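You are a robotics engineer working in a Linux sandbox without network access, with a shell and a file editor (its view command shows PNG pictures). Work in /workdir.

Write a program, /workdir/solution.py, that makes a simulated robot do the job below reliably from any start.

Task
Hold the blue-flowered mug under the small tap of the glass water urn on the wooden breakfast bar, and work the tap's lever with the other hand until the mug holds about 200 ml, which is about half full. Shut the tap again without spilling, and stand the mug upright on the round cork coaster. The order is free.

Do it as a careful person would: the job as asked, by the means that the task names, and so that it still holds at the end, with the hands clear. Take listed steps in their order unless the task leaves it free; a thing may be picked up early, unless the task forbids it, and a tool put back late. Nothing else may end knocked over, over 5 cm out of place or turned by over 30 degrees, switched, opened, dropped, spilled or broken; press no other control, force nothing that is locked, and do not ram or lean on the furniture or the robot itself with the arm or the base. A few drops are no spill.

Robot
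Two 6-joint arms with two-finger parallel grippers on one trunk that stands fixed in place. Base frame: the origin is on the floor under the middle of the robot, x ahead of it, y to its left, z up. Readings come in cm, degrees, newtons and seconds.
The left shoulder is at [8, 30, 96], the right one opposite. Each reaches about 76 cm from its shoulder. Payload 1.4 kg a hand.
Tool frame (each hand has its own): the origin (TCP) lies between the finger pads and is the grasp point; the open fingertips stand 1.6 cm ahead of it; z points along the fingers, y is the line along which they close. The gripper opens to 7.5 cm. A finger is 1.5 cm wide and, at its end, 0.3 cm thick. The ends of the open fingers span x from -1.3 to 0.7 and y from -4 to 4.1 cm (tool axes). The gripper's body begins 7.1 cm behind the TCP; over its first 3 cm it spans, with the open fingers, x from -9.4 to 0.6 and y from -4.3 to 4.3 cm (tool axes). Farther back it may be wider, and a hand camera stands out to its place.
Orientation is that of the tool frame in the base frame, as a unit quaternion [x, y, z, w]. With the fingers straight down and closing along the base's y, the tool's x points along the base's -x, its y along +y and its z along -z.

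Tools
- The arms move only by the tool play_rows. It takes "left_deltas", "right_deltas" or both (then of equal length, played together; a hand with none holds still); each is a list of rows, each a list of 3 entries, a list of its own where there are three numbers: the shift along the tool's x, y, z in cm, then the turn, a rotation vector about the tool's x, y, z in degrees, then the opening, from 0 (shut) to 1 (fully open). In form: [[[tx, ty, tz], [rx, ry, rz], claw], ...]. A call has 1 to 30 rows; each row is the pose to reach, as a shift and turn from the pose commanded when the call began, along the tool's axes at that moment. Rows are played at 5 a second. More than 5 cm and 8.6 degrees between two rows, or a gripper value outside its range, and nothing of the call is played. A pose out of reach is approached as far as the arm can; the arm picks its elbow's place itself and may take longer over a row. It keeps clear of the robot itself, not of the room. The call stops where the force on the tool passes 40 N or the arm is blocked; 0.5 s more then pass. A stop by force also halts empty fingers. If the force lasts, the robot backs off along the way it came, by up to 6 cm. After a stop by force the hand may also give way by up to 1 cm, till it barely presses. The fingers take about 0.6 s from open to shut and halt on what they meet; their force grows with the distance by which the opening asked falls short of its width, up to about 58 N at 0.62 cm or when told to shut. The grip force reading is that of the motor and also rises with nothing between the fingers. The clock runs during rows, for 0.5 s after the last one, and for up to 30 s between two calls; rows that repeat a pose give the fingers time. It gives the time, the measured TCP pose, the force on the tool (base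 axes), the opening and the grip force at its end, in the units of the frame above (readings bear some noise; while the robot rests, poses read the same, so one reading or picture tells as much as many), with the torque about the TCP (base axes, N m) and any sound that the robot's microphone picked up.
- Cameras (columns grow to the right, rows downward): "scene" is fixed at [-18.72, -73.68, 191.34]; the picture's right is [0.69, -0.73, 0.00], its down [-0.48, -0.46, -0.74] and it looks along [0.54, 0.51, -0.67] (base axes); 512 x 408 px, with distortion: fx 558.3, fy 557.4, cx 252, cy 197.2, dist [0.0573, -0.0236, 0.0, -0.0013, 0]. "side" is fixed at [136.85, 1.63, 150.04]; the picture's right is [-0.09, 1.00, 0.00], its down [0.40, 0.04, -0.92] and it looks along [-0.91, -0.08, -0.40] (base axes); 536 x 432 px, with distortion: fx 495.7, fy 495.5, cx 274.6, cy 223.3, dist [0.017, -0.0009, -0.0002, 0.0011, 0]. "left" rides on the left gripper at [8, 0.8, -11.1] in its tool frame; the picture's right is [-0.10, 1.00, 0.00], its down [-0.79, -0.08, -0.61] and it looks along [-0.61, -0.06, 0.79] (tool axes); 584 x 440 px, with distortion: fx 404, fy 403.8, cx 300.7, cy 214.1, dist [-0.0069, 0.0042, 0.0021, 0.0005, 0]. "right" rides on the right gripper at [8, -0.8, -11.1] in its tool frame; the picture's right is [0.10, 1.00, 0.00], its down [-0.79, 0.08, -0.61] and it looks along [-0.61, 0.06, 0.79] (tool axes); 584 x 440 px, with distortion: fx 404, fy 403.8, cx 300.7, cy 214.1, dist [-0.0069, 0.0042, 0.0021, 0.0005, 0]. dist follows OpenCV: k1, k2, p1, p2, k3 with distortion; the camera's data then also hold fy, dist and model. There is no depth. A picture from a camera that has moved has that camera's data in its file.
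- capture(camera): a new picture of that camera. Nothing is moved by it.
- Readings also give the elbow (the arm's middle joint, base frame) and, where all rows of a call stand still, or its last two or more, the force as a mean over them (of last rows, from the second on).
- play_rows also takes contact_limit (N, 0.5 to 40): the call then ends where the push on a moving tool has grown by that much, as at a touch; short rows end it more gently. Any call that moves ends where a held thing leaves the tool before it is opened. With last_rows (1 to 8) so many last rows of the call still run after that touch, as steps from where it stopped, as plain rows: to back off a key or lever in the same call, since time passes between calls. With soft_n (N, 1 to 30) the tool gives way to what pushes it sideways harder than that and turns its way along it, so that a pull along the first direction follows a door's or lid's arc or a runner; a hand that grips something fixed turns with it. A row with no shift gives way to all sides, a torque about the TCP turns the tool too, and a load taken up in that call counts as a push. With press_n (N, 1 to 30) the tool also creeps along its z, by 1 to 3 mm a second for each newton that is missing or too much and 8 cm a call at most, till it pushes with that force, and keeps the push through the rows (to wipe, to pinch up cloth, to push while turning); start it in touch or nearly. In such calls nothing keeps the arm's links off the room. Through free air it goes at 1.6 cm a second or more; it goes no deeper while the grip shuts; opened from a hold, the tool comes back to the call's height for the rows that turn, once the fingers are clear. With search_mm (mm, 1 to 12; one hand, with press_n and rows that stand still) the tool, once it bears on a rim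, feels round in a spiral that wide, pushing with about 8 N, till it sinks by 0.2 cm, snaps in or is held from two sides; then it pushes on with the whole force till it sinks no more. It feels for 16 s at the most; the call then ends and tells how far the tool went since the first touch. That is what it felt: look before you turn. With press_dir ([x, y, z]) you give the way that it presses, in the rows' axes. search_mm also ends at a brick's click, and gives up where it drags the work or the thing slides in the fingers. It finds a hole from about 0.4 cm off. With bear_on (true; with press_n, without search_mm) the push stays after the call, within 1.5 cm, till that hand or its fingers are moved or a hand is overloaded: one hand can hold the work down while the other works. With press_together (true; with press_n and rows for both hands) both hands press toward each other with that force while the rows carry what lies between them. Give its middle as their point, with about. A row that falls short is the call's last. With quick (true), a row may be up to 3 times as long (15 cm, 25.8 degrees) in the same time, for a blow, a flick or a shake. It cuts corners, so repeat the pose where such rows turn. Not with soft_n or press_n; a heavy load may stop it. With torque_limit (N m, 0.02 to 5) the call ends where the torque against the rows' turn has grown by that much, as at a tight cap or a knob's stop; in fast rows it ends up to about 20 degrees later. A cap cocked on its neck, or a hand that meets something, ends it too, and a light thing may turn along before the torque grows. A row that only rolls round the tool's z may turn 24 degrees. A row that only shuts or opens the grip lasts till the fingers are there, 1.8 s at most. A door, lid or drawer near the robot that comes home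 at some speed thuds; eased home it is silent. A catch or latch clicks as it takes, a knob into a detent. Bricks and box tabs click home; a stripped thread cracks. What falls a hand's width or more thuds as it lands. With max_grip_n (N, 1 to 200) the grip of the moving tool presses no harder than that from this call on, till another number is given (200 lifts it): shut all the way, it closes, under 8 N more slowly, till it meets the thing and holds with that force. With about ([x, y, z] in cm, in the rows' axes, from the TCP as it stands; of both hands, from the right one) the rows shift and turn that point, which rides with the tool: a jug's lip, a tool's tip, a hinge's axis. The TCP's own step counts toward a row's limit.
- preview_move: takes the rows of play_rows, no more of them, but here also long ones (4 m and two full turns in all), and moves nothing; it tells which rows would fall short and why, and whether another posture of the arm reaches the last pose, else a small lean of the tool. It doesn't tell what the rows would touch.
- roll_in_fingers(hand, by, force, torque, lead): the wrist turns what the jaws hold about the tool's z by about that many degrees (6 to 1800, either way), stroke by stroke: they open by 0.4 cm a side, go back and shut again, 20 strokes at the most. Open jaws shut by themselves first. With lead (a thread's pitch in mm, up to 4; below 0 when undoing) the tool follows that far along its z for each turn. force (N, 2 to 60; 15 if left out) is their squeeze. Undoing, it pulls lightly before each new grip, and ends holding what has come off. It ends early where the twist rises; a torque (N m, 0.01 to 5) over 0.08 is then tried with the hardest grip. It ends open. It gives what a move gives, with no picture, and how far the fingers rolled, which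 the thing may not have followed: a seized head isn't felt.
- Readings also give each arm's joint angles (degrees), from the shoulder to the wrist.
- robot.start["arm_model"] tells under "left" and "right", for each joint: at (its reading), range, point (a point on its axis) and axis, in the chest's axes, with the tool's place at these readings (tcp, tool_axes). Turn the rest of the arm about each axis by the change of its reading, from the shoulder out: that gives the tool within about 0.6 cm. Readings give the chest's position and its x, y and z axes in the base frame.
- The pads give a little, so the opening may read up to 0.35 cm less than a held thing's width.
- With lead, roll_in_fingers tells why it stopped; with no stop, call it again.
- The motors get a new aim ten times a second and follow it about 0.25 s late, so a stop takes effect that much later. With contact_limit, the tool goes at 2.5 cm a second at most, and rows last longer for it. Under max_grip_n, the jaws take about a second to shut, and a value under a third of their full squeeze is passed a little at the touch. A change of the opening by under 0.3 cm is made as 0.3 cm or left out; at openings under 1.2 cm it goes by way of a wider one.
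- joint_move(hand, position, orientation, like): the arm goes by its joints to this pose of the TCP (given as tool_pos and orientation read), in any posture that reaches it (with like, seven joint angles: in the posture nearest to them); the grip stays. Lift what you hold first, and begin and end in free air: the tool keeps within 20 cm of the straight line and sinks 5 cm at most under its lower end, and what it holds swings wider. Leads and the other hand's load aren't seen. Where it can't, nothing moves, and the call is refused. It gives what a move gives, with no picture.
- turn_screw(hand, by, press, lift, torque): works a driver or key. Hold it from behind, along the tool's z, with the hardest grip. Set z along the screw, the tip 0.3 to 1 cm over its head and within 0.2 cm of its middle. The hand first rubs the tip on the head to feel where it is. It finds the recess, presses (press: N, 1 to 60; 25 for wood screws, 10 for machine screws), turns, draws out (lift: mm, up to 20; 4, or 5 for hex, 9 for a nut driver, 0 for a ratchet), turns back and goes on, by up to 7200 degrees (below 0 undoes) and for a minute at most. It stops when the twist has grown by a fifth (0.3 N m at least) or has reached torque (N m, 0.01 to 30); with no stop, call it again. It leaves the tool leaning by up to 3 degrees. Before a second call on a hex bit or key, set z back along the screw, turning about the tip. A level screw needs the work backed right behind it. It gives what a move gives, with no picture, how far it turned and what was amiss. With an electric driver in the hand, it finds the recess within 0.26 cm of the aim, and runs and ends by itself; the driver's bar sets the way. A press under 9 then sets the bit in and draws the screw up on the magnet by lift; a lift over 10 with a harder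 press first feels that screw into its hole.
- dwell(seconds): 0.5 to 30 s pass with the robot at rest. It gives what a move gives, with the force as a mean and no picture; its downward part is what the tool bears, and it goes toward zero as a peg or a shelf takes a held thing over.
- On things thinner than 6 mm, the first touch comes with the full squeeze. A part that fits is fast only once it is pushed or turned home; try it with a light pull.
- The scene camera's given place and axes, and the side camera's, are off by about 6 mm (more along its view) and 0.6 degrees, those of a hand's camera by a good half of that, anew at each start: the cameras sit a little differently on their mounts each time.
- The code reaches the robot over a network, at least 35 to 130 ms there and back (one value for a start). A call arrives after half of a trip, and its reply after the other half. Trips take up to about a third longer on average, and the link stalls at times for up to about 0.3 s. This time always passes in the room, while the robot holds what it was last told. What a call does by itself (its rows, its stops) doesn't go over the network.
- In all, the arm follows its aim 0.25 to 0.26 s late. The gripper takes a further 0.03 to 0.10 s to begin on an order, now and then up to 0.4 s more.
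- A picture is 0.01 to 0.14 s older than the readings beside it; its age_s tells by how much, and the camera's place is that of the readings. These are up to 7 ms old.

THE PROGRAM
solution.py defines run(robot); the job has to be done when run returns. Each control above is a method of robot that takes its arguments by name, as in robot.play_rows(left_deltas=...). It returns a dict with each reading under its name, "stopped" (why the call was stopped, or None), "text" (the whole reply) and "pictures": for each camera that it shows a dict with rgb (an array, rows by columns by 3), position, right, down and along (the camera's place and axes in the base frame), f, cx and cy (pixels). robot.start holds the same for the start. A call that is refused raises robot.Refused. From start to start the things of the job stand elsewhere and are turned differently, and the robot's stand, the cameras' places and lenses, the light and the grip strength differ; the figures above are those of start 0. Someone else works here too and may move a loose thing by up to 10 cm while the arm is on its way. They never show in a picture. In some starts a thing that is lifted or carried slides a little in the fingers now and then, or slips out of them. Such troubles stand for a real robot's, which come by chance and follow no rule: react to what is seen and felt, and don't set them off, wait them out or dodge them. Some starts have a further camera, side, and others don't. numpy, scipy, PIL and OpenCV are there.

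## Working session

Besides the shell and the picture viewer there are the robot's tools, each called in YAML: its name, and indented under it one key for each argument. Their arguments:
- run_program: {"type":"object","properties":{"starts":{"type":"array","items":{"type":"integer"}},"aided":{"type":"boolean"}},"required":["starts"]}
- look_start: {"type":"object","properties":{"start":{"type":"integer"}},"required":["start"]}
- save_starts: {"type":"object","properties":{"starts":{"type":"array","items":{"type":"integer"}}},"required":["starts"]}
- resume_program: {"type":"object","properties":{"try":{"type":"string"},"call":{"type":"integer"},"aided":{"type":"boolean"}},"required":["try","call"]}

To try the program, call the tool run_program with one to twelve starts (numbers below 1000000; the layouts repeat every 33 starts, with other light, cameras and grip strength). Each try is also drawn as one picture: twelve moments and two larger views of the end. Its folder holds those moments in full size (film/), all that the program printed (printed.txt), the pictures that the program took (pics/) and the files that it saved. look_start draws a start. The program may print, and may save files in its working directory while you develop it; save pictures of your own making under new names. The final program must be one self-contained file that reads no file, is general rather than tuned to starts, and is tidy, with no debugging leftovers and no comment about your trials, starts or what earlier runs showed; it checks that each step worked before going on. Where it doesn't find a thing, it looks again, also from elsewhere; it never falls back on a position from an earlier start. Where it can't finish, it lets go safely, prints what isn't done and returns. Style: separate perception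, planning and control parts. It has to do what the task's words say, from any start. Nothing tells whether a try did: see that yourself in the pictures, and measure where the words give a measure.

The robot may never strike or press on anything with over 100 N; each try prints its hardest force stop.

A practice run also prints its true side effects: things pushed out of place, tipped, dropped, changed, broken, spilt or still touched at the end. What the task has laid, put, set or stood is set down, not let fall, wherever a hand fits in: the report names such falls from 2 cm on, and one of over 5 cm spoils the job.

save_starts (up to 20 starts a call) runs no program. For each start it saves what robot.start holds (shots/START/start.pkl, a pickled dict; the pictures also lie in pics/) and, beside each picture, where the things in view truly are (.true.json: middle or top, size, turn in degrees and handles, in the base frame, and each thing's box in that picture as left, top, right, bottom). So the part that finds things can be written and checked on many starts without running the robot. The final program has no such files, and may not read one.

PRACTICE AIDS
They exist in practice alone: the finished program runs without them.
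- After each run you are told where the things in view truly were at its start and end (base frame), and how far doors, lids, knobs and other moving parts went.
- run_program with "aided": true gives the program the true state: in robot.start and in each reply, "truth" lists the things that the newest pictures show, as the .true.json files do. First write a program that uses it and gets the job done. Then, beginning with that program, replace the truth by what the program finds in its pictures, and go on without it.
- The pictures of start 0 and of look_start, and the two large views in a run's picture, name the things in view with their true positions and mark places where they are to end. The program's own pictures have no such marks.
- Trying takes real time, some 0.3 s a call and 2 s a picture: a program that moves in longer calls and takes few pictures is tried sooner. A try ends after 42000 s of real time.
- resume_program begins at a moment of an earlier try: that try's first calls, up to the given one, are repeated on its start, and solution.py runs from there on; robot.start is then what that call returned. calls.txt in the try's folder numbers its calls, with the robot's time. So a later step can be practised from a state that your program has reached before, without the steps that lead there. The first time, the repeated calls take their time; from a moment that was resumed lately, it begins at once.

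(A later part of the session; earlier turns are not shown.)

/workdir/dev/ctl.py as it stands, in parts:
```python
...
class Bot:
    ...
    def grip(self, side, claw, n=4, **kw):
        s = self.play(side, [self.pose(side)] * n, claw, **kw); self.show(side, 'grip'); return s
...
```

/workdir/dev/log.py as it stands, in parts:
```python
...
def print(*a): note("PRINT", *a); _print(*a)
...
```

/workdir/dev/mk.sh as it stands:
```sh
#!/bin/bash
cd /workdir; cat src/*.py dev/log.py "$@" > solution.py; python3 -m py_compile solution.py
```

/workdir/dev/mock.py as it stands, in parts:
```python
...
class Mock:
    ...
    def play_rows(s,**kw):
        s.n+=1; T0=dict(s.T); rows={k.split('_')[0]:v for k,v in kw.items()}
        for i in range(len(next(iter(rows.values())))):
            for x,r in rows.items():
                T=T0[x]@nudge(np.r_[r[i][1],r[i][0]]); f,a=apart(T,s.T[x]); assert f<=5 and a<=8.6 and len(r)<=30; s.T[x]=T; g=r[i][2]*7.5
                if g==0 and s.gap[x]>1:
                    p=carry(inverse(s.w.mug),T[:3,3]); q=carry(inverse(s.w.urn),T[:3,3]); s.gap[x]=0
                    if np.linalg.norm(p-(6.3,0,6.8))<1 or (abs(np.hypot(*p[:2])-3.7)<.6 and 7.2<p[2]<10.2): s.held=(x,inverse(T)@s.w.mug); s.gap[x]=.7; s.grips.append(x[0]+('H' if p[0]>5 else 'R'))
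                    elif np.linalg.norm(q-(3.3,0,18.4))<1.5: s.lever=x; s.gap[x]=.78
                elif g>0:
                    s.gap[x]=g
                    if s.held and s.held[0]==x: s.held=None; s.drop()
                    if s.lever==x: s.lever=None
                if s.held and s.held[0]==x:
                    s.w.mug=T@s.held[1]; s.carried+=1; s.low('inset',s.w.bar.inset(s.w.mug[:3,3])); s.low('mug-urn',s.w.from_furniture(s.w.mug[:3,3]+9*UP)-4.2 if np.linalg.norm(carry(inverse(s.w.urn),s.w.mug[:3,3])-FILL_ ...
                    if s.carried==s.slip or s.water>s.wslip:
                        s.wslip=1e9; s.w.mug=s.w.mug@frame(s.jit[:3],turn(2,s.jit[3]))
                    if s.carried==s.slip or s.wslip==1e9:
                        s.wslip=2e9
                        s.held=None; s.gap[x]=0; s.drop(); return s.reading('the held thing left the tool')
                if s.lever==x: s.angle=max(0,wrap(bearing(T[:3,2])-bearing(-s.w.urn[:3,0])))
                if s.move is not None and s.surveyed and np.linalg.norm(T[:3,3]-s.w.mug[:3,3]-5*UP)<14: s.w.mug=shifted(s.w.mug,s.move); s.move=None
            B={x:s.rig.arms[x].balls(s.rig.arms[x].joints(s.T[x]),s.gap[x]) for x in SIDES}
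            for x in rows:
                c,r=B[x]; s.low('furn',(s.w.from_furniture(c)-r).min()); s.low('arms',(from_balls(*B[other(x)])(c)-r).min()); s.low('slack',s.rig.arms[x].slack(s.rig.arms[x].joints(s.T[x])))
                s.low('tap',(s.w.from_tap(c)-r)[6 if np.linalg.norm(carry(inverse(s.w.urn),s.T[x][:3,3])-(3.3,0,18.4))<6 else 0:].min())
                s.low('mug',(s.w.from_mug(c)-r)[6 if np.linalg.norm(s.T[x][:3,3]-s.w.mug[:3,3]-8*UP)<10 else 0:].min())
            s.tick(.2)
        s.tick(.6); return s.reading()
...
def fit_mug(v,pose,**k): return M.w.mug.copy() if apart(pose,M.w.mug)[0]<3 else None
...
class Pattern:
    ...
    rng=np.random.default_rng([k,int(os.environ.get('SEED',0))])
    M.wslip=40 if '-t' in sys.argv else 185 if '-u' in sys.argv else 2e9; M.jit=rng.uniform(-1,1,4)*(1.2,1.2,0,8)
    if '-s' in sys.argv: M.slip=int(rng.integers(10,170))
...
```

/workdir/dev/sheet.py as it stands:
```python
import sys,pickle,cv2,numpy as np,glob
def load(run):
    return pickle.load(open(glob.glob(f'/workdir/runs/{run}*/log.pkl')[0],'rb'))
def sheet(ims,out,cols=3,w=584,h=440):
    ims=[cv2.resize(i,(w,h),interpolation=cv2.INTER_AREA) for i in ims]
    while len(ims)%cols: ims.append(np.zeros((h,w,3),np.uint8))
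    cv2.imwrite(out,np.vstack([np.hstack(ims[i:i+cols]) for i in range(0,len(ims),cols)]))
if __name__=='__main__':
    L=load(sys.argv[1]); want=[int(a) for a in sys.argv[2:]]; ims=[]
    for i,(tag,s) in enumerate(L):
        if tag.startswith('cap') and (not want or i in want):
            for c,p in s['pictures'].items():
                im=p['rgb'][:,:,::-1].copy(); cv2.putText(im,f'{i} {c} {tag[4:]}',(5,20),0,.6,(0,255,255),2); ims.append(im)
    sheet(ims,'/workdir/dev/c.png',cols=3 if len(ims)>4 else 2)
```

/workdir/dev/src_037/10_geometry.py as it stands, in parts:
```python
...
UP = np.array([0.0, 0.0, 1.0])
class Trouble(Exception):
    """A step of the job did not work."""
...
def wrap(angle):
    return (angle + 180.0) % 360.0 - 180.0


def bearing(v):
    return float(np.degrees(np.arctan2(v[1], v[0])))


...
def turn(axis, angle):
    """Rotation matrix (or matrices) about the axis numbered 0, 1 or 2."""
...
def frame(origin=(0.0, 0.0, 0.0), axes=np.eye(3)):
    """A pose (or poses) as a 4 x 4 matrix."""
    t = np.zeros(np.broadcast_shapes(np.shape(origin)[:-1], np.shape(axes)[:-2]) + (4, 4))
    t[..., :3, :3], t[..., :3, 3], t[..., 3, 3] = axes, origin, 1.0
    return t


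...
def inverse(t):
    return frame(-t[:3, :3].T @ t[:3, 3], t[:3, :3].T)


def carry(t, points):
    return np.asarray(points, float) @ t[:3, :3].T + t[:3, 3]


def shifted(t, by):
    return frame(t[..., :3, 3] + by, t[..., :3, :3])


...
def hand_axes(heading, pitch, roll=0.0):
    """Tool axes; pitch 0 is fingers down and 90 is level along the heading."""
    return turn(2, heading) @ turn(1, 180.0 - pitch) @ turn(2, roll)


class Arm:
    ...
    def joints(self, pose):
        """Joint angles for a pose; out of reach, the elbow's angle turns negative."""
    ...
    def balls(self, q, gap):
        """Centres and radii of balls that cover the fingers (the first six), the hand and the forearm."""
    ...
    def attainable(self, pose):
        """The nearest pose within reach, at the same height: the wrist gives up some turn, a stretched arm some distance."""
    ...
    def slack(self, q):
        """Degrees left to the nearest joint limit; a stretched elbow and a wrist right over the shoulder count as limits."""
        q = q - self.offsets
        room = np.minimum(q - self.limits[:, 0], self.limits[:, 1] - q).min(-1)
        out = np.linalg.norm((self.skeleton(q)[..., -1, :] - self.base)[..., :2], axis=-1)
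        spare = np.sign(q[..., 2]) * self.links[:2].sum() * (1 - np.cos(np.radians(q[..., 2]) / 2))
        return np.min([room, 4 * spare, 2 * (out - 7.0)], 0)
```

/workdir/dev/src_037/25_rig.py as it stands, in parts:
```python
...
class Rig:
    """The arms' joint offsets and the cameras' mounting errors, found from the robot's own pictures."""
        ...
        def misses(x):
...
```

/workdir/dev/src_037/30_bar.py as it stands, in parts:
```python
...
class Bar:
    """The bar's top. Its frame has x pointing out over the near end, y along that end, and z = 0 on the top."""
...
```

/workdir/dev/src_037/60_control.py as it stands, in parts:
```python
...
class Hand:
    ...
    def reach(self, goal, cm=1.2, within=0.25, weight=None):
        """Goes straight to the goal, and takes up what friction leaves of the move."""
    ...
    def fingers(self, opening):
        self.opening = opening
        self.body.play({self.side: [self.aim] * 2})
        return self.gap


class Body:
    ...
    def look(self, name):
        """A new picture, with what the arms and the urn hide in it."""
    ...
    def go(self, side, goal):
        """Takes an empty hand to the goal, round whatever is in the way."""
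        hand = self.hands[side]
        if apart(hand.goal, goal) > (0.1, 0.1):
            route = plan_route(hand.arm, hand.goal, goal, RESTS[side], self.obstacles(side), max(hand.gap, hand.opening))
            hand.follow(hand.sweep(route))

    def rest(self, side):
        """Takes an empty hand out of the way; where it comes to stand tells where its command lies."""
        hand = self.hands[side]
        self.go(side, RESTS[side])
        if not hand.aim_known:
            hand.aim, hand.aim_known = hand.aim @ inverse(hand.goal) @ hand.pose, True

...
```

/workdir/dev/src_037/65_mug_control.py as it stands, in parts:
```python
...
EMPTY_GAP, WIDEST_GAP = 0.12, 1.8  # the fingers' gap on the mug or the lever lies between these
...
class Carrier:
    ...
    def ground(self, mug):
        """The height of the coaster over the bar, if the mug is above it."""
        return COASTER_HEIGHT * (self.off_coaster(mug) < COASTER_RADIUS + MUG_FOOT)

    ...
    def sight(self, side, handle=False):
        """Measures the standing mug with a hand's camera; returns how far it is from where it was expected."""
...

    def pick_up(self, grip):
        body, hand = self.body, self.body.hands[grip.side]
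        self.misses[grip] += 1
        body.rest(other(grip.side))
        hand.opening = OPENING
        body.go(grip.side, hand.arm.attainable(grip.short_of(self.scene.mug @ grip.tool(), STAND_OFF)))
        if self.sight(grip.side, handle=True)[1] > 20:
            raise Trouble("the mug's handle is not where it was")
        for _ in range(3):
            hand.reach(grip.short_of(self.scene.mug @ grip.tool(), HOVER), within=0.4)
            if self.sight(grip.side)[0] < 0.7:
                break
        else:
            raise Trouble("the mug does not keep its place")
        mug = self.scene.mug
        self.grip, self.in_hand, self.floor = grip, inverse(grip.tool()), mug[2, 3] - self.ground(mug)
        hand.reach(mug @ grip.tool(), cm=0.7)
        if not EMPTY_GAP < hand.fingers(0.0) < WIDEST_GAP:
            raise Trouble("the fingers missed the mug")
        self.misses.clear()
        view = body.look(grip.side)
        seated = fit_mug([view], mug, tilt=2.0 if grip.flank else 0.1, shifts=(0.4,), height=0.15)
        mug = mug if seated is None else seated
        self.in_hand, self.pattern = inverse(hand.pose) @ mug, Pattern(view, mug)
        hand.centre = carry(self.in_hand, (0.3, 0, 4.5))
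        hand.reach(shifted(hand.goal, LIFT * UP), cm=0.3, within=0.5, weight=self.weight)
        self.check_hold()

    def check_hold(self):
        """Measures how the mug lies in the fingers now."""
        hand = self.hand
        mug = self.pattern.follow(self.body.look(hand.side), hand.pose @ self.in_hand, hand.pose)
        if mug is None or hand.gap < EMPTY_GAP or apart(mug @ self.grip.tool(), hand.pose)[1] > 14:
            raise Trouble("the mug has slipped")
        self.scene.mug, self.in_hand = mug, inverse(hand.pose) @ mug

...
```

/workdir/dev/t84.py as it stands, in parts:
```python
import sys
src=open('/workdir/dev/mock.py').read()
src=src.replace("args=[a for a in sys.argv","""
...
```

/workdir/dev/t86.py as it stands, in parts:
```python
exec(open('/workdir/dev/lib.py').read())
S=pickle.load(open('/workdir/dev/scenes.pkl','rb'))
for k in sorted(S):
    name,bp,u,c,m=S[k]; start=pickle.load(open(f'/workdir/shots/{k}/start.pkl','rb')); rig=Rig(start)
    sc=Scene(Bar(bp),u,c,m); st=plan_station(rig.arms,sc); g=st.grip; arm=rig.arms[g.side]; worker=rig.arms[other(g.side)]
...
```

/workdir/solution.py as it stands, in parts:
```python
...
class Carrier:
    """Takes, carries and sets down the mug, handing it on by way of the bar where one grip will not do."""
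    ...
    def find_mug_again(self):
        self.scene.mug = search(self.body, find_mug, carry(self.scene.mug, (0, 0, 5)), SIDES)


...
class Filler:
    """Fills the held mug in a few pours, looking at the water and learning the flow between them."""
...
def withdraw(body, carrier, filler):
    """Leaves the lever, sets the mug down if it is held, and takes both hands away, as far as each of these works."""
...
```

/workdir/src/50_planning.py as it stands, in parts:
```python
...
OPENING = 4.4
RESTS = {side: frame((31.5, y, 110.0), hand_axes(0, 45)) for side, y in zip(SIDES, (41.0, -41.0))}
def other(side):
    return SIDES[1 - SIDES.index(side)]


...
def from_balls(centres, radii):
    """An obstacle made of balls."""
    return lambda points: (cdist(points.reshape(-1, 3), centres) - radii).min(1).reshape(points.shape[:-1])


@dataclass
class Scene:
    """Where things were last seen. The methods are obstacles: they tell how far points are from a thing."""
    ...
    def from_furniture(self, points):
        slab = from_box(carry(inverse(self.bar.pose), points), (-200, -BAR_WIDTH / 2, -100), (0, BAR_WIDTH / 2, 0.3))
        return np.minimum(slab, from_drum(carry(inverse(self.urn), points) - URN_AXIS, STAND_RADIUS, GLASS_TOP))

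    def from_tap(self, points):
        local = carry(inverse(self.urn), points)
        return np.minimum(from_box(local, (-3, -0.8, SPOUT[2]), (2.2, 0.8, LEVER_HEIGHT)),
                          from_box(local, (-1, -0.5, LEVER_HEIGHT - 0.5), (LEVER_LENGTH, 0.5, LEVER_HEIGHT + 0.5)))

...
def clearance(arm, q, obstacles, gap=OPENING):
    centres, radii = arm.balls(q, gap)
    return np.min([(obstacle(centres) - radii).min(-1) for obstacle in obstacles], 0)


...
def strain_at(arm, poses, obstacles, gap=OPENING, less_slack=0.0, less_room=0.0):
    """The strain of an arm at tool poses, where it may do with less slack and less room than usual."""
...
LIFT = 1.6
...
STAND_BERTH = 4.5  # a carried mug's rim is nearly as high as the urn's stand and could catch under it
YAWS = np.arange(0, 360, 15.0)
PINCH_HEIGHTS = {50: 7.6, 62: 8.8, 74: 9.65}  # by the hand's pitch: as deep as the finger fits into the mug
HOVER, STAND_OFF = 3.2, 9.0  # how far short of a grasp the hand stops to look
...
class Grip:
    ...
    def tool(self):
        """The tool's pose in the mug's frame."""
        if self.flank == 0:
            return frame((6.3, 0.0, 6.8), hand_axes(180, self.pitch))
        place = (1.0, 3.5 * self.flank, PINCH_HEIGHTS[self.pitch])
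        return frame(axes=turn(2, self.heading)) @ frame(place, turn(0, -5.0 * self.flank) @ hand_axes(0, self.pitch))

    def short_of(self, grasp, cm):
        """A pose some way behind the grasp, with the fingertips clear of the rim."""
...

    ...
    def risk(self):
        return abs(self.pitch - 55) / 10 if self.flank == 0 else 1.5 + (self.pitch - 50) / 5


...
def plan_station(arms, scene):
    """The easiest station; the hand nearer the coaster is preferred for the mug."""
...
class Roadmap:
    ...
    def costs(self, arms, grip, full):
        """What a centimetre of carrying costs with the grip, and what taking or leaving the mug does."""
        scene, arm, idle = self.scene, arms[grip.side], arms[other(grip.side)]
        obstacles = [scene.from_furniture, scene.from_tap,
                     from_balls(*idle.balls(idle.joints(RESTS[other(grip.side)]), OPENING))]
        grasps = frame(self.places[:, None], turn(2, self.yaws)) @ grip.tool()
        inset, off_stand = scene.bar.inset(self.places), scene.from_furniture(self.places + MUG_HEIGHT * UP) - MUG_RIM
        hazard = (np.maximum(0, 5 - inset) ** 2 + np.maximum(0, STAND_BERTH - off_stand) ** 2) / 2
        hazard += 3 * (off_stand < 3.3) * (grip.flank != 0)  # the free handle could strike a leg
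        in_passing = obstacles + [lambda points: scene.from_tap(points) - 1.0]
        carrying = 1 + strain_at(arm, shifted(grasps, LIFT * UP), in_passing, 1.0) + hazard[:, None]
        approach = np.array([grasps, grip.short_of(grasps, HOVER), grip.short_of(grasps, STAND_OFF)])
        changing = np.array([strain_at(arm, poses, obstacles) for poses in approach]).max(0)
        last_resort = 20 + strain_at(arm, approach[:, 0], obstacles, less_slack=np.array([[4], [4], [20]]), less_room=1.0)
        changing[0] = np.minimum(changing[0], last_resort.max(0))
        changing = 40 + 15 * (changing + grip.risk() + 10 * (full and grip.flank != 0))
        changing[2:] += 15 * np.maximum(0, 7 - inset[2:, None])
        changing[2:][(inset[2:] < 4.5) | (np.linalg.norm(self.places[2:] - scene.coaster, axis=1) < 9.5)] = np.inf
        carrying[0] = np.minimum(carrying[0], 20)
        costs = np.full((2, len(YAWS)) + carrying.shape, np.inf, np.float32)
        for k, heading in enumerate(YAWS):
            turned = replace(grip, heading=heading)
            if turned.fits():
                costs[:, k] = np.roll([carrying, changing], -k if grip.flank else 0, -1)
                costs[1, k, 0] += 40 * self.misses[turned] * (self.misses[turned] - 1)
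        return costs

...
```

```bash
cd /workdir; cp -r src dev/src_042; cp dev/cmp_new.txt dev/cmp_042.txt; python3 - <<'EOF'
import re
p='/workdir/src/50_planning.py'; s=open(p).read()
s=s.replace("return frame((6.3, 0.0, 6.8), hand_axes(180, self.pitch))","return frame((6.3, 0.0, 6.8), hand_axes(self.heading, self.pitch))")
s=s.replace('''@dataclass
class Station:''','''def within_reach(arm, grip, mug):
    """The grip on a standing mug; one on the handle is turned aside by as little as the arm needs to reach it."""
    for skew in (0, 5, -5, 10, -10, 15, -15, 20, -20) if grip.flank == 0 else ():
        turned = replace(grip, heading=grip.heading + skew)
        grasp = mug @ turned.tool()
        if arm.slack(arm.joints(np.array([grasp, turned.short_of(grasp, HOVER)]))).min() > 4:
            return turned
    return grip


@dataclass
class Station:''')
s=s.replace('''        obstacles = [scene.from_furniture, scene.from_tap,
                     from_balls(*idle.balls(idle.joints(RESTS[other(grip.side)]), OPENING))]
        grasps = frame(self.places[:, None], turn(2, self.yaws)) @ grip.tool()
''','''        obstacles = [scene.from_furniture, lambda points: scene.from_tap(points) - TAP_BERTH,
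                     from_balls(*idle.balls(idle.joints(RESTS[other(grip.side)]), OPENING))]
        mugs = frame(self.places[:, None], turn(2, self.yaws))
        grasps, first_grip = mugs @ grip.tool(), within_reach(arm, grip, mugs[0, 0])
        grasps[0, 0] = mugs[0, 0] @ first_grip.tool()
''')
s=s.replace('''        in_passing = obstacles + [lambda points: scene.from_tap(points) - 1.0]
        carrying = 1 + strain_at(arm, shifted(grasps, LIFT * UP), in_passing, 1.0) + hazard[:, None]
''','''        carrying = 1 + strain_at(arm, shifted(grasps, LIFT * UP), obstacles, 1.0) + hazard[:, None]
''')
s=s.replace('''        changing[0] = np.minimum(changing[0], last_resort.max(0))
''','''        changing[0] = np.minimum(changing[0], last_resort.max(0))
        changing[0, 0] += ((first_grip.heading - grip.heading) / 4) ** 2
''')
s=s.replace('''YAWS = np.arange(0, 360, 15.0)
''','''TAP_BERTH = 1.5  # a touch may open the lever
YAWS = np.arange(0, 360, 15.0)
''')
open(p,'w').write(s)

p='/workdir/src/65_mug_control.py'; s=open(p).read()
old=s[s.index("    def pick_up(self, grip):"):s.index("    def check_hold(self):")]
new='''    def grasp(self, grip):
        """The tool's pose for taking the standing mug."""
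        return self.scene.mug @ within_reach(self.body.hands[grip.side].arm, grip, self.scene.mug).tool()

    def pick_up(self, grip):
        body, hand = self.body, self.body.hands[grip.side]
        self.misses[grip] += 1
        body.rest(other(grip.side))
        hand.opening = OPENING
        body.go(grip.side, hand.arm.attainable(grip.short_of(self.grasp(grip), STAND_OFF)))
        if self.sight(grip.side, handle=True)[1] > 20:
            raise Trouble("the mug's handle is not where it was")
        for _ in range(3):
            hand.reach(grip.short_of(self.grasp(grip), HOVER), within=0.4)
            if self.sight(grip.side)[0] < 0.7:
                break
        else:
            raise Trouble("the mug does not keep its place")
        grasp = self.grasp(grip)
        mug = grasp @ inverse(grip.tool())  # shutting the fingers turns it into line with them
        self.grip, self.in_hand, self.floor = grip, inverse(grip.tool()), mug[2, 3] - self.ground(mug)
        hand.reach(grasp, cm=0.7)
        if not EMPTY_GAP < hand.fingers(0.0) < WIDEST_GAP:
            raise Trouble("the fingers missed the mug")
        self.misses.clear()
        view = body.look(grip.side)
        seated = fit_mug([view], mug, tilt=2.0 if grip.flank else 0.1, shifts=(0.4,), height=0.15)
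        mug = mug if seated is None else seated
        self.in_hand, self.pattern = inverse(hand.pose) @ mug, Pattern(view, mug)
        hand.centre = carry(self.in_hand, (0.3, 0, 4.5))
        hand.reach(shifted(hand.goal, LIFT * UP), cm=0.3, within=0.5, weight=self.weight)
        self.check_hold()

'''
s=s.replace(old,new); open(p,'w').write(s)

p='/workdir/dev/mock.py'; s=open(p).read()
s=s.replace("if np.linalg.norm(p-(6.3,0,6.8))<1 or","""if np.linalg.norm(p-(6.3,0,6.8))<1:
                        sk=wrap(bearing(T[:3,2])-bearing(-s.w.mug[:3,0])); s.w.mug=s.w.mug@frame((6.3,0,0),turn(2,sk))@frame((-6.3,0,0)); s.sk=round(sk)
                    else: s.sk=0
                    if np.linalg.norm(p-(6.3,0,6.8))<1 or""").replace("s.grips.append(x[0]+('H' if p[0]>5 else 'R'))","s.grips.append(x[0]+('H' if p[0]>5 else 'R')+(str(s.sk) if s.sk else ''))")
s=s.replace("M.jit=rng.uniform(-1,1,4)*(1.2,1.2,0,8)","M.jit=rng.uniform(-1,1,4)*(1.2,1.2,0,float(os.environ.get('JY',8)))")
open(p,'w').write(s)
EOF
JY=20 bash dev/mocks.sh -u; cat dev/m1.txt dev/m2.txt | grep -o "^[0-9]* [0-9]*s.*" | cut -c1-200
```

```text
Could not fill the mug this time, as the hands have no way to bring the mug there.
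Not done: fill the mug; stand it on the coaster.
8 437s calls 119 pics 100 water 186 off 24.6 rR rH {'furn': 1.4, 'arms': 3.2, 'slack': 4.3, 'tap': 4.0, 'mug': (0.7, 57), 'inset': 3.9, 'mug-urn': 4.4} 32
14 237s calls 86 pics 62 water 190 off 0.0 rH lH lH {'furn': 2.7, 'arms': 1.9, 'slack': 1.5, 'tap': 3.3, 'mug': (0.7, 56), 'inset': 1.9, 'mug-urn': 1.9} 9
18 322s calls 123 pics 89 water 200 off 0.0 rR lH rH rH lH {'furn': 1.4, 'arms': 2.1, 'slack': 10.9, 'tap': 3.4, 'mug': (0.9, 70), 'inset': 3.8, 'mug-urn': 3.5} 11
27 282s calls 108 pics 77 water 199 off 0.0 rR rH rH lH {'furn': 1.4, 'arms': 2.1, 'slack': 9.2, 'tap': 3.4, 'mug': (0.8, 55), 'inset': 2.6, 'mug-urn': 2.0} 11
30 230s calls 85 pics 61 water 191 off 0.0 rH lH lH {'furn': 1.7, 'arms': 2.9, 'slack': 10.9, 'tap': 3.1, 'mug': (-0.1, 1), 'inset': 3.3, 'mug-urn': 4.3} 11
1 246s calls 92 pics 63 water 200 off 0.0 rR lH lH {'furn': 2.0, 'arms': 2.6, 'slack': 11.0, 'tap': 4.0, 'mug': (0.7, 54), 'inset': 5.5, 'mug-urn': 4.6} 9
9 278s calls 105 pics 75 water 200 off 0.0 rR rH lH lH {'furn': 2.2, 'arms': 2.2, 'slack': 6.0, 'tap': 4.0, 'mug': (0.6, 66), 'inset': 9.5, 'mug-urn': 4.5} 11
11 285s calls 108 pics 78 water 199 off 0.0 rR rH lH lH20 {'furn': 2.0, 'arms': 1.8, 'slack': 2.1, 'tap': 4.0, 'mug': (0.5, 67), 'inset': 5.5, 'mug-urn': 4.3} 12
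13 219s calls 79 pics 53 water 199 off 0.0 lH lH5 {'furn': 1.8, 'arms': 2.2, 'slack': 3.0, 'tap': 4.0, 'mug': (0.8, 41), 'inset': 4.5, 'mug-urn': 4.5} 9
17 258s calls 95 pics 66 water 200 off 0.0 rR lH lH5 {'furn': 1.8, 'arms': 2.9, 'slack': 7.9, 'tap': 3.8, 'mug': (0.4, 56), 'inset': 4.1, 'mug-urn': 4.4} 10
21 338s calls 125 pics 89 water 199 off 0.0 rR lH rH rH lH {'furn': 1.4, 'arms': 2.9, 'slack': 5.0, 'tap': 2.8, 'mug': (0.8, 72), 'inset': 6.8, 'mug-urn': 4.4} 13
29 285s calls 109 pics 77 water 200 off 0.0 rR rH lH lH5 {'furn': 1.8, 'arms': 2.9, 'slack': 5.2, 'tap': 3.8, 'mug': (0.7, 67), 'inset': 1.9, 'mug-urn': 1.9} 7
31 255s calls 96 pics 72 water 191 off 0.0 rR rH lH lH {'furn': 1.9, 'arms': 2.9, 'slack': 6.2, 'tap': 4.0, 'mug': (0.2, 67), 'inset': 4.1, 'mug-urn': 4.3} 11
 0:rRlHlH15 2:rRlHlH15 4:rHlHlH20lH 6:rHlHlH 10:rRlRrHrHlH 12:rRrRlHlH5 16:rRrRlHlH10 20:rHlHlH 22:lHlH 3:rHlHlH 5:rRlHlH5 7:rHlHlH5 15:rRrHlHlH15 19:rRrHrHlH 23:rRrHlHlH15
0 246s calls 88 pics 65 water 191 off 0.0 rR lH lH15 {'furn': 1.8, 'arms': 2.2, 'slack': 3.3, 'tap': 3.8, 'mug': 1.1, 'inset': 4.8, 'mug-urn': 4.3} 10
2 232s calls 85 pics 61 water 191 off 0.0 rR lH lH15 {'furn': 1.6, 'arms': 3.3, 'slack': 6.0, 'tap': 4.0, 'mug': 1.0, 'inset': 4.0, 'mug-urn': 3.5} 8
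4 283s calls 107 pics 76 water 200 off 0.0 rH lH lH20 lH {'furn': 1.5, 'arms': 2.3, 'slack': 3.2, 'tap': 3.7, 'mug': 1.2, 'inset': 5.1, 'mug-urn': 4.4} 10
6 236s calls 85 pics 62 water 191 off 0.0 rH lH lH {'furn': 1.8, 'arms': 1.8, 'slack': 6.9, 'tap': 3.9, 'mug': 1.2, 'inset': 6.0, 'mug-urn': 4.3} 10
8 437s calls 119 pics 100 water 186 off 24.6 rR rH {'furn': 1.4, 'arms': 3.2, 'slack': 4.3, 'tap': 4.0, 'mug': (0.7, 57), 'inset': 3.9, 'mug-urn': 4.4} 32
10 325s calls 123 pics 87 water 199 off 0.0 rR lR rH rH lH {'furn': 2.9, 'arms': 1.9, 'slack': 3.6, 'tap': 2.1, 'mug': 1.0, 'inset': 4.8, 'mug-urn': 3.9} 13
12 267s calls 97 pics 72 water 191 off 0.0 rR rR lH lH5 {'furn': 1.4, 'arms': 2.6, 'slack': 2.7, 'tap': 3.4, 'mug': 1.3, 'inset': 5.6, 'mug-urn': 3.8} 13
14 237s calls 86 pics 62 water 190 off 0.0 rH lH lH {'furn': 2.7, 'arms': 1.9, 'slack': 1.5, 'tap': 3.3, 'mug': (0.7, 56), 'inset': 1.9, 'mug-urn': 1.9} 9
16 267s calls 99 pics 74 water 190 off 0.0 rR rR lH lH10 {'furn': 1.5, 'arms': 2.3, 'slack': 2.8, 'tap': 2.2, 'mug': 1.2, 'inset': 2.2, 'mug-urn': 1.9} 8
18 322s calls 123 pics 89 water 200 off 0.0 rR lH rH rH lH {'furn': 1.4, 'arms': 2.1, 'slack': 10.9, 'tap': 3.4, 'mug': (0.9, 70), 'inset': 3.8, 'mug-urn': 3.5} 11
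20 227s calls 83 pics 60 water 191 off 0.0 rH lH lH {'furn': 1.8, 'arms': 3.3, 'slack': 6.2, 'tap': 2.6, 'mug': 1.4, 'inset': 4.5, 'mug-urn': 3.5} 7
22 204s calls 71 pics 51 water 191 off 0.0 lH lH {'furn': 1.9, 'arms': 3.3, 'slack': 3.3, 'tap': 3.5, 'mug': 1.2, 'inset': 2.1, 'mug-urn': 1.9} 7
27 282s calls 108 pics 77 water 199 off 0.0 rR rH rH lH {'furn': 1.4, 'arms': 2.1, 'slack': 9.2, 'tap': 3.4, 'mug': (0.8, 55), 'inset': 2.6, 'mug-urn': 2.0} 11
30 230s calls 85 pics 61 water 191 off 0.0 rH lH lH {'furn': 1.7, 'arms': 2.9, 'slack': 10.9, 'tap': 3.1, 'mug': (-0.1, 1), 'inset': 3.3, 'mug-urn': 4.3} 11
1 246s calls 92 pics 63 water 200 off 0.0 rR lH lH {'furn': 2.0, 'arms': 2.6, 'slack': 11.0, 'tap': 4.0, 'mug': (0.7, 54), 'inset': 5.5, 'mug-urn': 4.6} 9
3 230s calls 83 pics 60 water 190 off 0.0 rH lH lH {'furn': 1.5, 'arms': 2.2, 'slack': 8.7, 'tap': 4.0, 'mug': 1.0, 'inset': 4.2, 'mug-urn': 4.1} 9
5 238s calls 86 pics 62 water 191 off 0.0 rR lH lH5 {'furn': 2.7, 'arms': 1.9, 'slack': 1.8, 'tap': 1.7, 'mug': 1.0, 'inset': 3.0, 'mug-urn': 1.9} 7
7 228s calls 82 pics 59 water 190 off 0.0 rH lH lH5 {'furn': 1.9, 'arms': 1.3, 'slack': 3.8, 'tap': 4.0, 'mug': 1.3, 'inset': 9.0, 'mug-urn': 4.5} 8
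9 278s calls 105 pics 75 water 200 off 0.0 rR rH lH lH {'furn': 2.2, 'arms': 2.2, 'slack': 6.0, 'tap': 4.0, 'mug': (0.6, 66), 'inset': 9.5, 'mug-urn': 4.5} 11
11 285s calls 108 pics 78 water 199 off 0.0 rR rH lH lH20 {'furn': 2.0, 'arms': 1.8, 'slack': 2.1, 'tap': 4.0, 'mug': (0.5, 67), 'inset': 5.5, 'mug-urn': 4.3} 12
13 219s calls 79 pics 53 water 199 off 0.0 lH lH5 {'furn': 1.8, 'arms': 2.2, 'slack': 3.0, 'tap': 4.0, 'mug': (0.8, 41), 'inset': 4.5, 'mug-urn': 4.5} 9
15 256s calls 94 pics 70 water 191 off 0.0 rR rH lH lH15 {'furn': 1.7, 'arms': 1.8, 'slack': 4.2, 'tap': 3.7, 'mug': 1.1, 'inset': 3.9, 'mug-urn': 4.2} 11
17 258s calls 95 pics 66 water 200 off 0.0 rR lH lH5 {'furn': 1.8, 'arms': 2.9, 'slack': 7.9, 'tap': 3.8, 'mug': (0.4, 56), 'inset': 4.1, 'mug-urn': 4.4} 10
19 280s calls 106 pics 75 water 200 off 0.0 rR rH rH lH {'furn': 1.4, 'arms': 2.1, 'slack': 9.4, 'tap': 3.0, 'mug': 1.0, 'inset': 5.3, 'mug-urn': 4.4} 12
21 338s calls 125 pics 89 water 199 off 0.0 rR lH rH rH lH {'furn': 1.4, 'arms': 2.9, 'slack': 5.0, 'tap': 2.8, 'mug': (0.8, 72), 'inset': 6.8, 'mug-urn': 4.4} 13
23 285s calls 109 pics 77 water 199 off 0.0 rR rH lH lH15 {'furn': 1.8, 'arms': 3.7, 'slack': 7.7, 'tap': 3.7, 'mug': 1.0, 'inset': 4.9, 'mug-urn': 3.5} 11
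29 285s calls 109 pics 77 water 200 off 0.0 rR rH lH lH5 {'furn': 1.8, 'arms': 2.9, 'slack': 5.2, 'tap': 3.8, 'mug': (0.7, 67), 'inset': 1.9, 'mug-urn': 1.9} 7
31 255s calls 96 pics 72 water 191 off 0.0 rR rH lH lH {'furn': 1.9, 'arms': 2.9, 'slack': 6.2, 'tap': 4.0, 'mug': (0.2, 67), 'inset': 4.1, 'mug-urn': 4.3} 11
```

```bash
cd /workdir; python3 - <<'EOF'
p='/workdir/src/50_planning.py'; s=open(p).read()
old=s[s.index("def within_reach"):s.index("@dataclass\nclass Station")]
new='''def within_reach(arm, grip, mug, furniture):
    """The grip on a standing mug; one on the handle is turned aside by as little as the arm needs to get there."""
    for skew in (0, 5, -5, 10, -10, 15, -15, 20, -20) if grip.flank == 0 else ():
        turned = replace(grip, heading=grip.heading + skew)
        grasp = mug @ turned.tool()
        q = arm.joints(np.array([grasp, turned.short_of(grasp, HOVER)]))
        if arm.slack(q).min() > 4 and clearance(arm, q, [furniture]).min() > 0.5:
            return turned
    return grip


'''
s=s.replace(old,new).replace("within_reach(arm, grip, mugs[0, 0])","within_reach(arm, grip, mugs[0, 0], scene.from_furniture)")
open(p,'w').write(s)
p='/workdir/src/65_mug_control.py'; s=open(p).read()
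s=s.replace('''        return self.scene.mug @ within_reach(self.body.hands[grip.side].arm, grip, self.scene.mug).tool()
''','''        scene, arm = self.scene, self.body.hands[grip.side].arm
        return scene.mug @ within_reach(arm, grip, scene.mug, scene.from_furniture).tool()
''')
open(p,'w').write(s)
EOF
cd dev; for s in 0 1 2 3; do SEED=$s JY=20 python3 mock.py 8 18 21 -u | grep -v "The mug st\|held thing" | uniq | cut -c1-200 & if [ $((s%2)) = 1 ]; then wait; fi; done
```

```text
Could not fill the mug this time, as the hands have no way to bring the mug there.
Not done: fill the mug; stand it on the coaster.
8 426s calls 119 pics 100 water 186 off 24.3 rR rH {'furn': 1.4, 'arms': 3.2, 'slack': 4.3, 'tap': 4.0, 'mug': 1.2, 'inset': 3.9, 'mug-urn': 4.4} 31
18 321s calls 123 pics 89 water 200 off 0.0 rR lH rH rH lH {'furn': 1.4, 'arms': 2.1, 'slack': 10.9, 'tap': 3.4, 'mug': 1.5, 'inset': 3.8, 'mug-urn': 3.5} 13
21 337s calls 125 pics 89 water 199 off 0.0 rR lH rH rH lH {'furn': 1.4, 'arms': 2.9, 'slack': 5.0, 'tap': 2.8, 'mug': (0.5, 72), 'inset': 6.8, 'mug-urn': 4.4} 13
Could not fill the mug this time, as the hands have no way to bring the mug there.
Not done: fill the mug; stand it on the coaster.
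8 437s calls 119 pics 100 water 186 off 24.6 rR rH {'furn': 1.4, 'arms': 3.2, 'slack': 4.3, 'tap': 4.0, 'mug': (0.7, 57), 'inset': 3.9, 'mug-urn': 4.4} 33
18 322s calls 123 pics 89 water 200 off 0.0 rR lH rH rH lH {'furn': 1.4, 'arms': 2.1, 'slack': 10.9, 'tap': 3.4, 'mug': (0.9, 70), 'inset': 3.8, 'mug-urn': 3.5} 13
21 338s calls 125 pics 89 water 199 off 0.0 rR lH rH rH lH {'furn': 1.4, 'arms': 2.9, 'slack': 5.0, 'tap': 2.8, 'mug': (0.8, 72), 'inset': 6.8, 'mug-urn': 4.4} 15
8 294s calls 110 pics 76 water 199 off 0.0 rR rH rH-5 lH {'furn': (0.5, 66), 'arms': 3.2, 'slack': 4.3, 'tap': 3.3, 'mug': (0.6, 57), 'inset': 3.9, 'mug-urn': 4.4} 12
18 322s calls 123 pics 89 water 200 off 0.0 rR lH rH rH lH {'furn': 1.4, 'arms': 2.1, 'slack': 10.9, 'tap': 3.4, 'mug': (0.8, 70), 'inset': 3.8, 'mug-urn': 3.5} 12
21 337s calls 125 pics 89 water 199 off 0.0 rR lH rH rH-10 lH {'furn': (0.6, 81), 'arms': 2.9, 'slack': 5.0, 'tap': 2.8, 'mug': 1.1, 'inset': 6.8, 'mug-urn': 4.4} 13
8 295s calls 110 pics 76 water 199 off 0.0 rR rH rH lH {'furn': 1.4, 'arms': 3.2, 'slack': 4.3, 'tap': 3.3, 'mug': 1.1, 'inset': 3.9, 'mug-urn': 4.4} 12
18 359s calls 139 pics 104 water 200 off 0.0 rR lH rH rR rH lH {'furn': 1.4, 'arms': 2.1, 'slack': 10.9, 'tap': 1.2, 'mug': (0.9, 70), 'inset': 3.8, 'mug-urn': 3.5} 15
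21 337s calls 125 pics 89 water 199 off 0.0 rR lH rH rH-5 lH {'furn': (0.9, 81), 'arms': 2.9, 'slack': 5.0, 'tap': 2.8, 'mug': (0.8, 72), 'inset': 6.8, 'mug-urn': 4.4} 12
```

```bash
cd /workdir; cat > dev/t87.py <<'EOF'
exec(open('/workdir/dev/lib.py').read())
S=pickle.load(open('/workdir/dev/scenes.pkl','rb'))
for k,seed in ((8,0),(8,1),(18,2),(18,3)):
    name,bp,u,c,m=S[k]; start=pickle.load(open(f'/workdir/shots/{k}/start.pkl','rb')); rig=Rig(start)
    jit=np.random.default_rng([k,seed]).uniform(-1,1,4)*(1.2,1.2,0,20)
    sc=Scene(Bar(bp),u,c,m); st=plan_station(rig.arms,sc); g=st.grip; arm=rig.arms[g.side]
    mug=shifted(st.mug(u),-LIFT*UP)@frame(jit[:3],turn(2,jit[3])); print(k,jit,carry(inverse(u),mug[:3,3]))
    for pitch in (45,55,65):
      for skew in (0,-10,-20,-30):
        t=replace(g,heading=180+skew,pitch=pitch); gr=mug@t.tool(); q=arm.joints(np.array([gr,t.short_of(gr,HOVER),t.short_of(gr,STAND_OFF)]))
        cs,r=arm.balls(q,OPENING); d=sc.from_furniture(cs)-r
        print('  ',pitch,skew,arm.slack(q).round(),d.min(1).round(1),d.argmin(1))
EOF
cd dev; python3 t87.py
```

```text
8 [-0.42  1.17 -0.   11.54] [ 2.02 -0.61  0.  ]
   45 0 [-1.  2.  5.] [-2.  -2.   2.4] [ 4 14  8]
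   45 -10 [ 6. 11. 18.] [-2.5 -0.2  3.8] [14 14  8]
   45 -20 [12. 18. 28.] [-1.3  0.7  5.2] [4 8 8]
   45 -30 [16. 23. 36.] [-0.8  1.5  6.4] [8 8 8]
   55 0 [11. 13. 15.] [-2.1 -0.7  3.1] [14  4  4]
   55 -10 [20. 24. 30.] [-1.4  0.4  4.7] [4 4 0]
   55 -20 [27. 33. 43.] [-0.8  1.5  5.9] [4 4 0]
   55 -30 [32. 39. 52.] [-0.1  2.3  7. ] [4 0 0]
   65 0 [23. 25. 23.] [-1.8 -0.3  3.3] [4 4 0]
   65 -10 [34. 36. 31.] [-1.1  0.9  4.6] [4 4 0]
   65 -20 [42. 46. 42.] [-0.3  1.7  5.5] [ 4  0 10]
   65 -30 [48. 55. 54.] [0.2 2.3 5.4] [ 0  0 10]
8 [-0.8  0.4 -0.  17.3] [ 2.85 -0.85  0.  ]
   45 0 [-18. -13. -10.] [1.  0.3 2. ] [4 0 0]
   45 -10 [ 1.  5. 10.] [-3.6 -1.5  2.7] [14 14  8]
   45 -20 [ 8. 13. 22.] [-2.   0.1  4.1] [14  4  8]
   45 -30 [13. 20. 31.] [-1.1  0.9  5.4] [4 8 8]
   55 0 [4. 5. 4.] [-3.6 -1.6  1.7] [14  4  4]
   55 -10 [14. 18. 21.] [-1.9 -0.5  3.4] [4 4 4]
   55 -20 [22. 28. 35.] [-1.3  0.6  4.9] [4 4 0]
   55 -30 [28. 35. 46.] [-0.6  1.7  6.1] [4 4 0]
   65 0 [15. 16. 13.] [-2.3 -1.3  2.2] [4 4 0]
   65 -10 [28. 31. 26.] [-1.6 -0.1  3.6] [4 4 0]
   65 -20 [37. 41. 36.] [-0.9  1.1  4.9] [4 4 0]
   65 -30 [44. 51. 47.] [-0.1  1.8  5.2] [ 4  0 10]
18 [ -0.32   0.22   0.   -10.  ] [ 2.94 -0.36  0.  ]
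   45 0 [19. 27. 40.] [1.9 3.8 7.4] [4 8 0]
   45 -10 [21. 30. 43.] [2.4 4.6 7.4] [8 8 0]
   45 -20 [21. 30. 44.] [2.8 5.3 7.4] [8 8 0]
   45 -30 [20. 28. 41.] [3.2 6.  7.4] [8 0 0]
   55 0 [36. 44. 56.] [2.3 4.3 6.7] [ 4  4 10]
   55 -10 [38. 47. 55.] [3.  5.1 6.6] [ 4 10 10]
   55 -20 [38. 47. 55.] [3.6 5.1 6.9] [ 0 10 10]
   55 -30 [36. 45. 56.] [3.8 5.8 7.5] [ 0 10  0]
   65 0 [52. 60. 53.] [1.8 2.6 4.1] [10 10 10]
   65 -10 [54. 62. 51.] [1.8 2.6 4.1] [10 10 10]
   65 -20 [55. 62. 50.] [1.8 2.6 4.4] [10 10 10]
   65 -30 [52. 61. 52.] [2.  3.4 6.4] [10 10 10]
18 [ 0.59 -0.48  0.   18.13] [3.47 0.66 0.  ]
   45 0 [2. 5. 9.] [-3.6 -1.9  2.5] [14 14  8]
   45 -10 [ 9. 14. 21.] [-1.8  0.2  4.1] [14 14  8]
   45 -20 [14. 21. 31.] [-0.4  1.5  5.5] [4 8 8]
   45 -30 [17. 25. 38.] [0.1 2.3 6.9] [8 8 8]
   55 0 [14. 17. 19.] [-1.8 -0.2  3.1] [14  4  4]
   55 -10 [23. 28. 34.] [-0.6  0.9  4.9] [4 4 4]
   55 -20 [29. 36. 46.] [0.  2.  6.3] [4 4 0]
   55 -30 [34. 42. 54.] [0.7 3.1 6.7] [ 4  4 10]
   65 0 [27. 29. 24.] [-1.   0.1  3.6] [4 4 0]
   65 -10 [37. 38. 33.] [-0.3  1.3  4. ] [ 4  4 10]
   65 -20 [45. 49. 44.] [0.4 2.5 4.1] [ 4  4 10]
   65 -30 [50. 58. 54.] [1.2 2.6 4.2] [ 4 10 10]
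```

```bash
cd /workdir; python3 - <<'EOF'
p='/workdir/src/50_planning.py'; s=open(p).read()
old=s[s.index("def within_reach"):s.index("@dataclass\nclass Station")]
new='''def within_reach(arm, grip, mug, furniture):
    """The grip on a standing mug; one on the handle is turned aside where the arm can hardly get there otherwise."""
    def effort(turned):
        grasp = mug @ turned.tool()
        approach = np.array([grasp, turned.short_of(grasp, HOVER)])
        return strain_at(arm, approach, [furniture], less_slack=4.0, less_room=1.0).max() + turned.risk()

    skews = [0] if grip.flank else sorted(range(-25, 26, 5), key=abs)
    return min((replace(grip, heading=grip.heading + skew) for skew in skews), key=effort)


'''
s=s.replace(old,new)
s=s.replace('''        return abs(self.pitch - 55) / 10 if self.flank == 0 else 1.5 + (self.pitch - 50) / 5
''','''        return 1.5 + (self.pitch - 50) / 5 if self.flank else abs(self.pitch - 55) / 10 + ((self.heading - 180) / 4) ** 2
''')
s=s.replace("changing[0, 0] += ((first_grip.heading - grip.heading) / 4) ** 2","changing[0, 0] += first_grip.risk() - grip.risk()")
open(p,'w').write(s)
EOF
cd dev; for s in 0 1 2 3; do SEED=$s JY=20 python3 mock.py 8 18 21 -u | grep -v "The mug st\|held thing" | uniq | cut -c1-200 & if [ $((s%2)) = 1 ]; then wait; fi; done
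```

```text
8 295s calls 110 pics 76 water 199 off 0.0 rR rH rH-20 lH {'furn': (-0.3, 66), 'arms': 3.2, 'slack': 4.3, 'tap': 3.3, 'mug': (0.7, 57), 'inset': 3.9, 'mug-urn': 4.4} 12
18 322s calls 123 pics 89 water 200 off 0.0 rR lH rH rH lH {'furn': 1.4, 'arms': 2.1, 'slack': 10.9, 'tap': 3.4, 'mug': (0.9, 70), 'inset': 3.8, 'mug-urn': 3.5} 11
21 338s calls 125 pics 89 water 199 off 0.0 rR lH rH rH lH {'furn': 1.4, 'arms': 2.9, 'slack': 5.0, 'tap': 2.8, 'mug': (0.8, 72), 'inset': 6.8, 'mug-urn': 4.4} 12
Could not fill the mug this time, as the hands have no way to bring the mug there.
Not done: fill the mug; stand it on the coaster.
8 426s calls 119 pics 100 water 186 off 24.3 rR rH {'furn': 1.4, 'arms': 3.2, 'slack': 4.3, 'tap': 4.0, 'mug': 1.2, 'inset': 3.9, 'mug-urn': 4.4} 33
18 321s calls 123 pics 89 water 200 off 0.0 rR lH rH rH lH {'furn': 1.4, 'arms': 2.1, 'slack': 10.9, 'tap': 3.4, 'mug': 1.5, 'inset': 3.8, 'mug-urn': 3.5} 12
21 337s calls 125 pics 89 water 199 off 0.0 rR lH rH rH lH {'furn': 1.4, 'arms': 2.9, 'slack': 5.0, 'tap': 2.8, 'mug': (0.5, 72), 'inset': 6.8, 'mug-urn': 4.4} 14
8 295s calls 110 pics 76 water 199 off 0.0 rR rH rH lH {'furn': (0.2, 66), 'arms': 3.2, 'slack': 4.3, 'tap': 3.3, 'mug': (0.6, 57), 'inset': 3.9, 'mug-urn': 4.4} 12
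18 322s calls 123 pics 89 water 200 off 0.0 rR lH rH rH lH {'furn': 1.4, 'arms': 2.1, 'slack': 10.9, 'tap': 3.4, 'mug': (0.8, 70), 'inset': 3.8, 'mug-urn': 3.5} 12
21 337s calls 125 pics 89 water 199 off 0.0 rR lH rH rH lH {'furn': (-0.1, 81), 'arms': 2.9, 'slack': 5.0, 'tap': 2.8, 'mug': 1.1, 'inset': 6.8, 'mug-urn': 4.4} 11
8 295s calls 110 pics 76 water 199 off 0.0 rR rH rH lH {'furn': 1.4, 'arms': 3.2, 'slack': 4.3, 'tap': 3.3, 'mug': 1.1, 'inset': 3.9, 'mug-urn': 4.4} 13
18 321s calls 123 pics 89 water 200 off 0.0 rR lH rH rH-10 lH {'furn': (-0.3, 79), 'arms': 2.1, 'slack': 10.9, 'tap': 3.4, 'mug': (0.9, 70), 'inset': 3.8, 'mug-urn': 3.5} 13
21 336s calls 125 pics 89 water 199 off 0.0 rR lH rH rH lH {'furn': (0.5, 81), 'arms': 2.9, 'slack': 5.0, 'tap': 2.8, 'mug': (0.8, 72), 'inset': 6.8, 'mug-urn': 4.4} 12
```

```bash
cd /workdir; cat > dev/e21.py <<'EOF'


def go(robot, body):
    carrier = Carrier(body); filler = Filler(carrier)
    carrier.water, filler.dose, filler.flow = 196.0, 628.0, 0.312
    filler.station = plan_station(body.rig.arms, body.scene)
    todo = [("fill the mug", filler.fill), ("stand it on the coaster", carrier.stand_on_coaster)]
    for attempt in range(6):
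        try:
            carrier.find_mug_again()
            while todo:
                todo[0][1]()
                todo.pop(0)
        except Trouble as trouble:
            print(f"Could not {todo[0][0]} this time, as {trouble}.")
        withdraw(body, carrier, filler)
        if not todo:
            print(f"The mug stands on the coaster with about {carrier.water:.0f} ml of water.")
            return
EOF
python3 dev/mkres.py 042_start269 133 e21.py; wc -l solution.py
```

```text
1953 solution.py
```

resume_program:
  try: "042_start269"
  call: 133
  aided: true

```text
start 269: the program ran to its end; ended at 510 s after 168 calls; force stops 0; side effects: spilled 7 ml or g; something was spilt; picture: runs/043_start269/film.png
truly, at the start (base frame, cm): floral mug middle [59.8, -17.2, 100.0], turned 97.0 degrees; cork coaster middle [55.4, 21.9, 95.3], turned -172.0 degrees; water filter urn tap middle [49.0, 1.0, 113.1], turned to 0.0 degrees (shut 0.0, open 80.0)
truly, at the end (base frame, cm): floral mug middle [55.0, 24.1, 100.7], turned 119.0 degrees; cork coaster middle [55.4, 22.5, 95.3], turned -171.0 degrees; water filter urn tap middle [49.0, 1.3, 113.1], turned to 0.0 degrees (shut 0.0, open 80.0)
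truly, parts that move: water filter urn tap turns from 0 (shut) to 80 (open) degrees: 0 at the start, 0 to 34.5 on the way, 0 at the end
Could not fill the mug this time, as the mug has slipped.
Could not stand it on the coaster this time, as the mug has slipped.
Could not stand it on the coaster this time, as the mug has slipped.
Could not stand it on the coaster this time, as the mug has slipped.
Could not stand it on the coaster this time, as the mug has slipped.
The mug stands on the coaster with about 195 ml of water.
```

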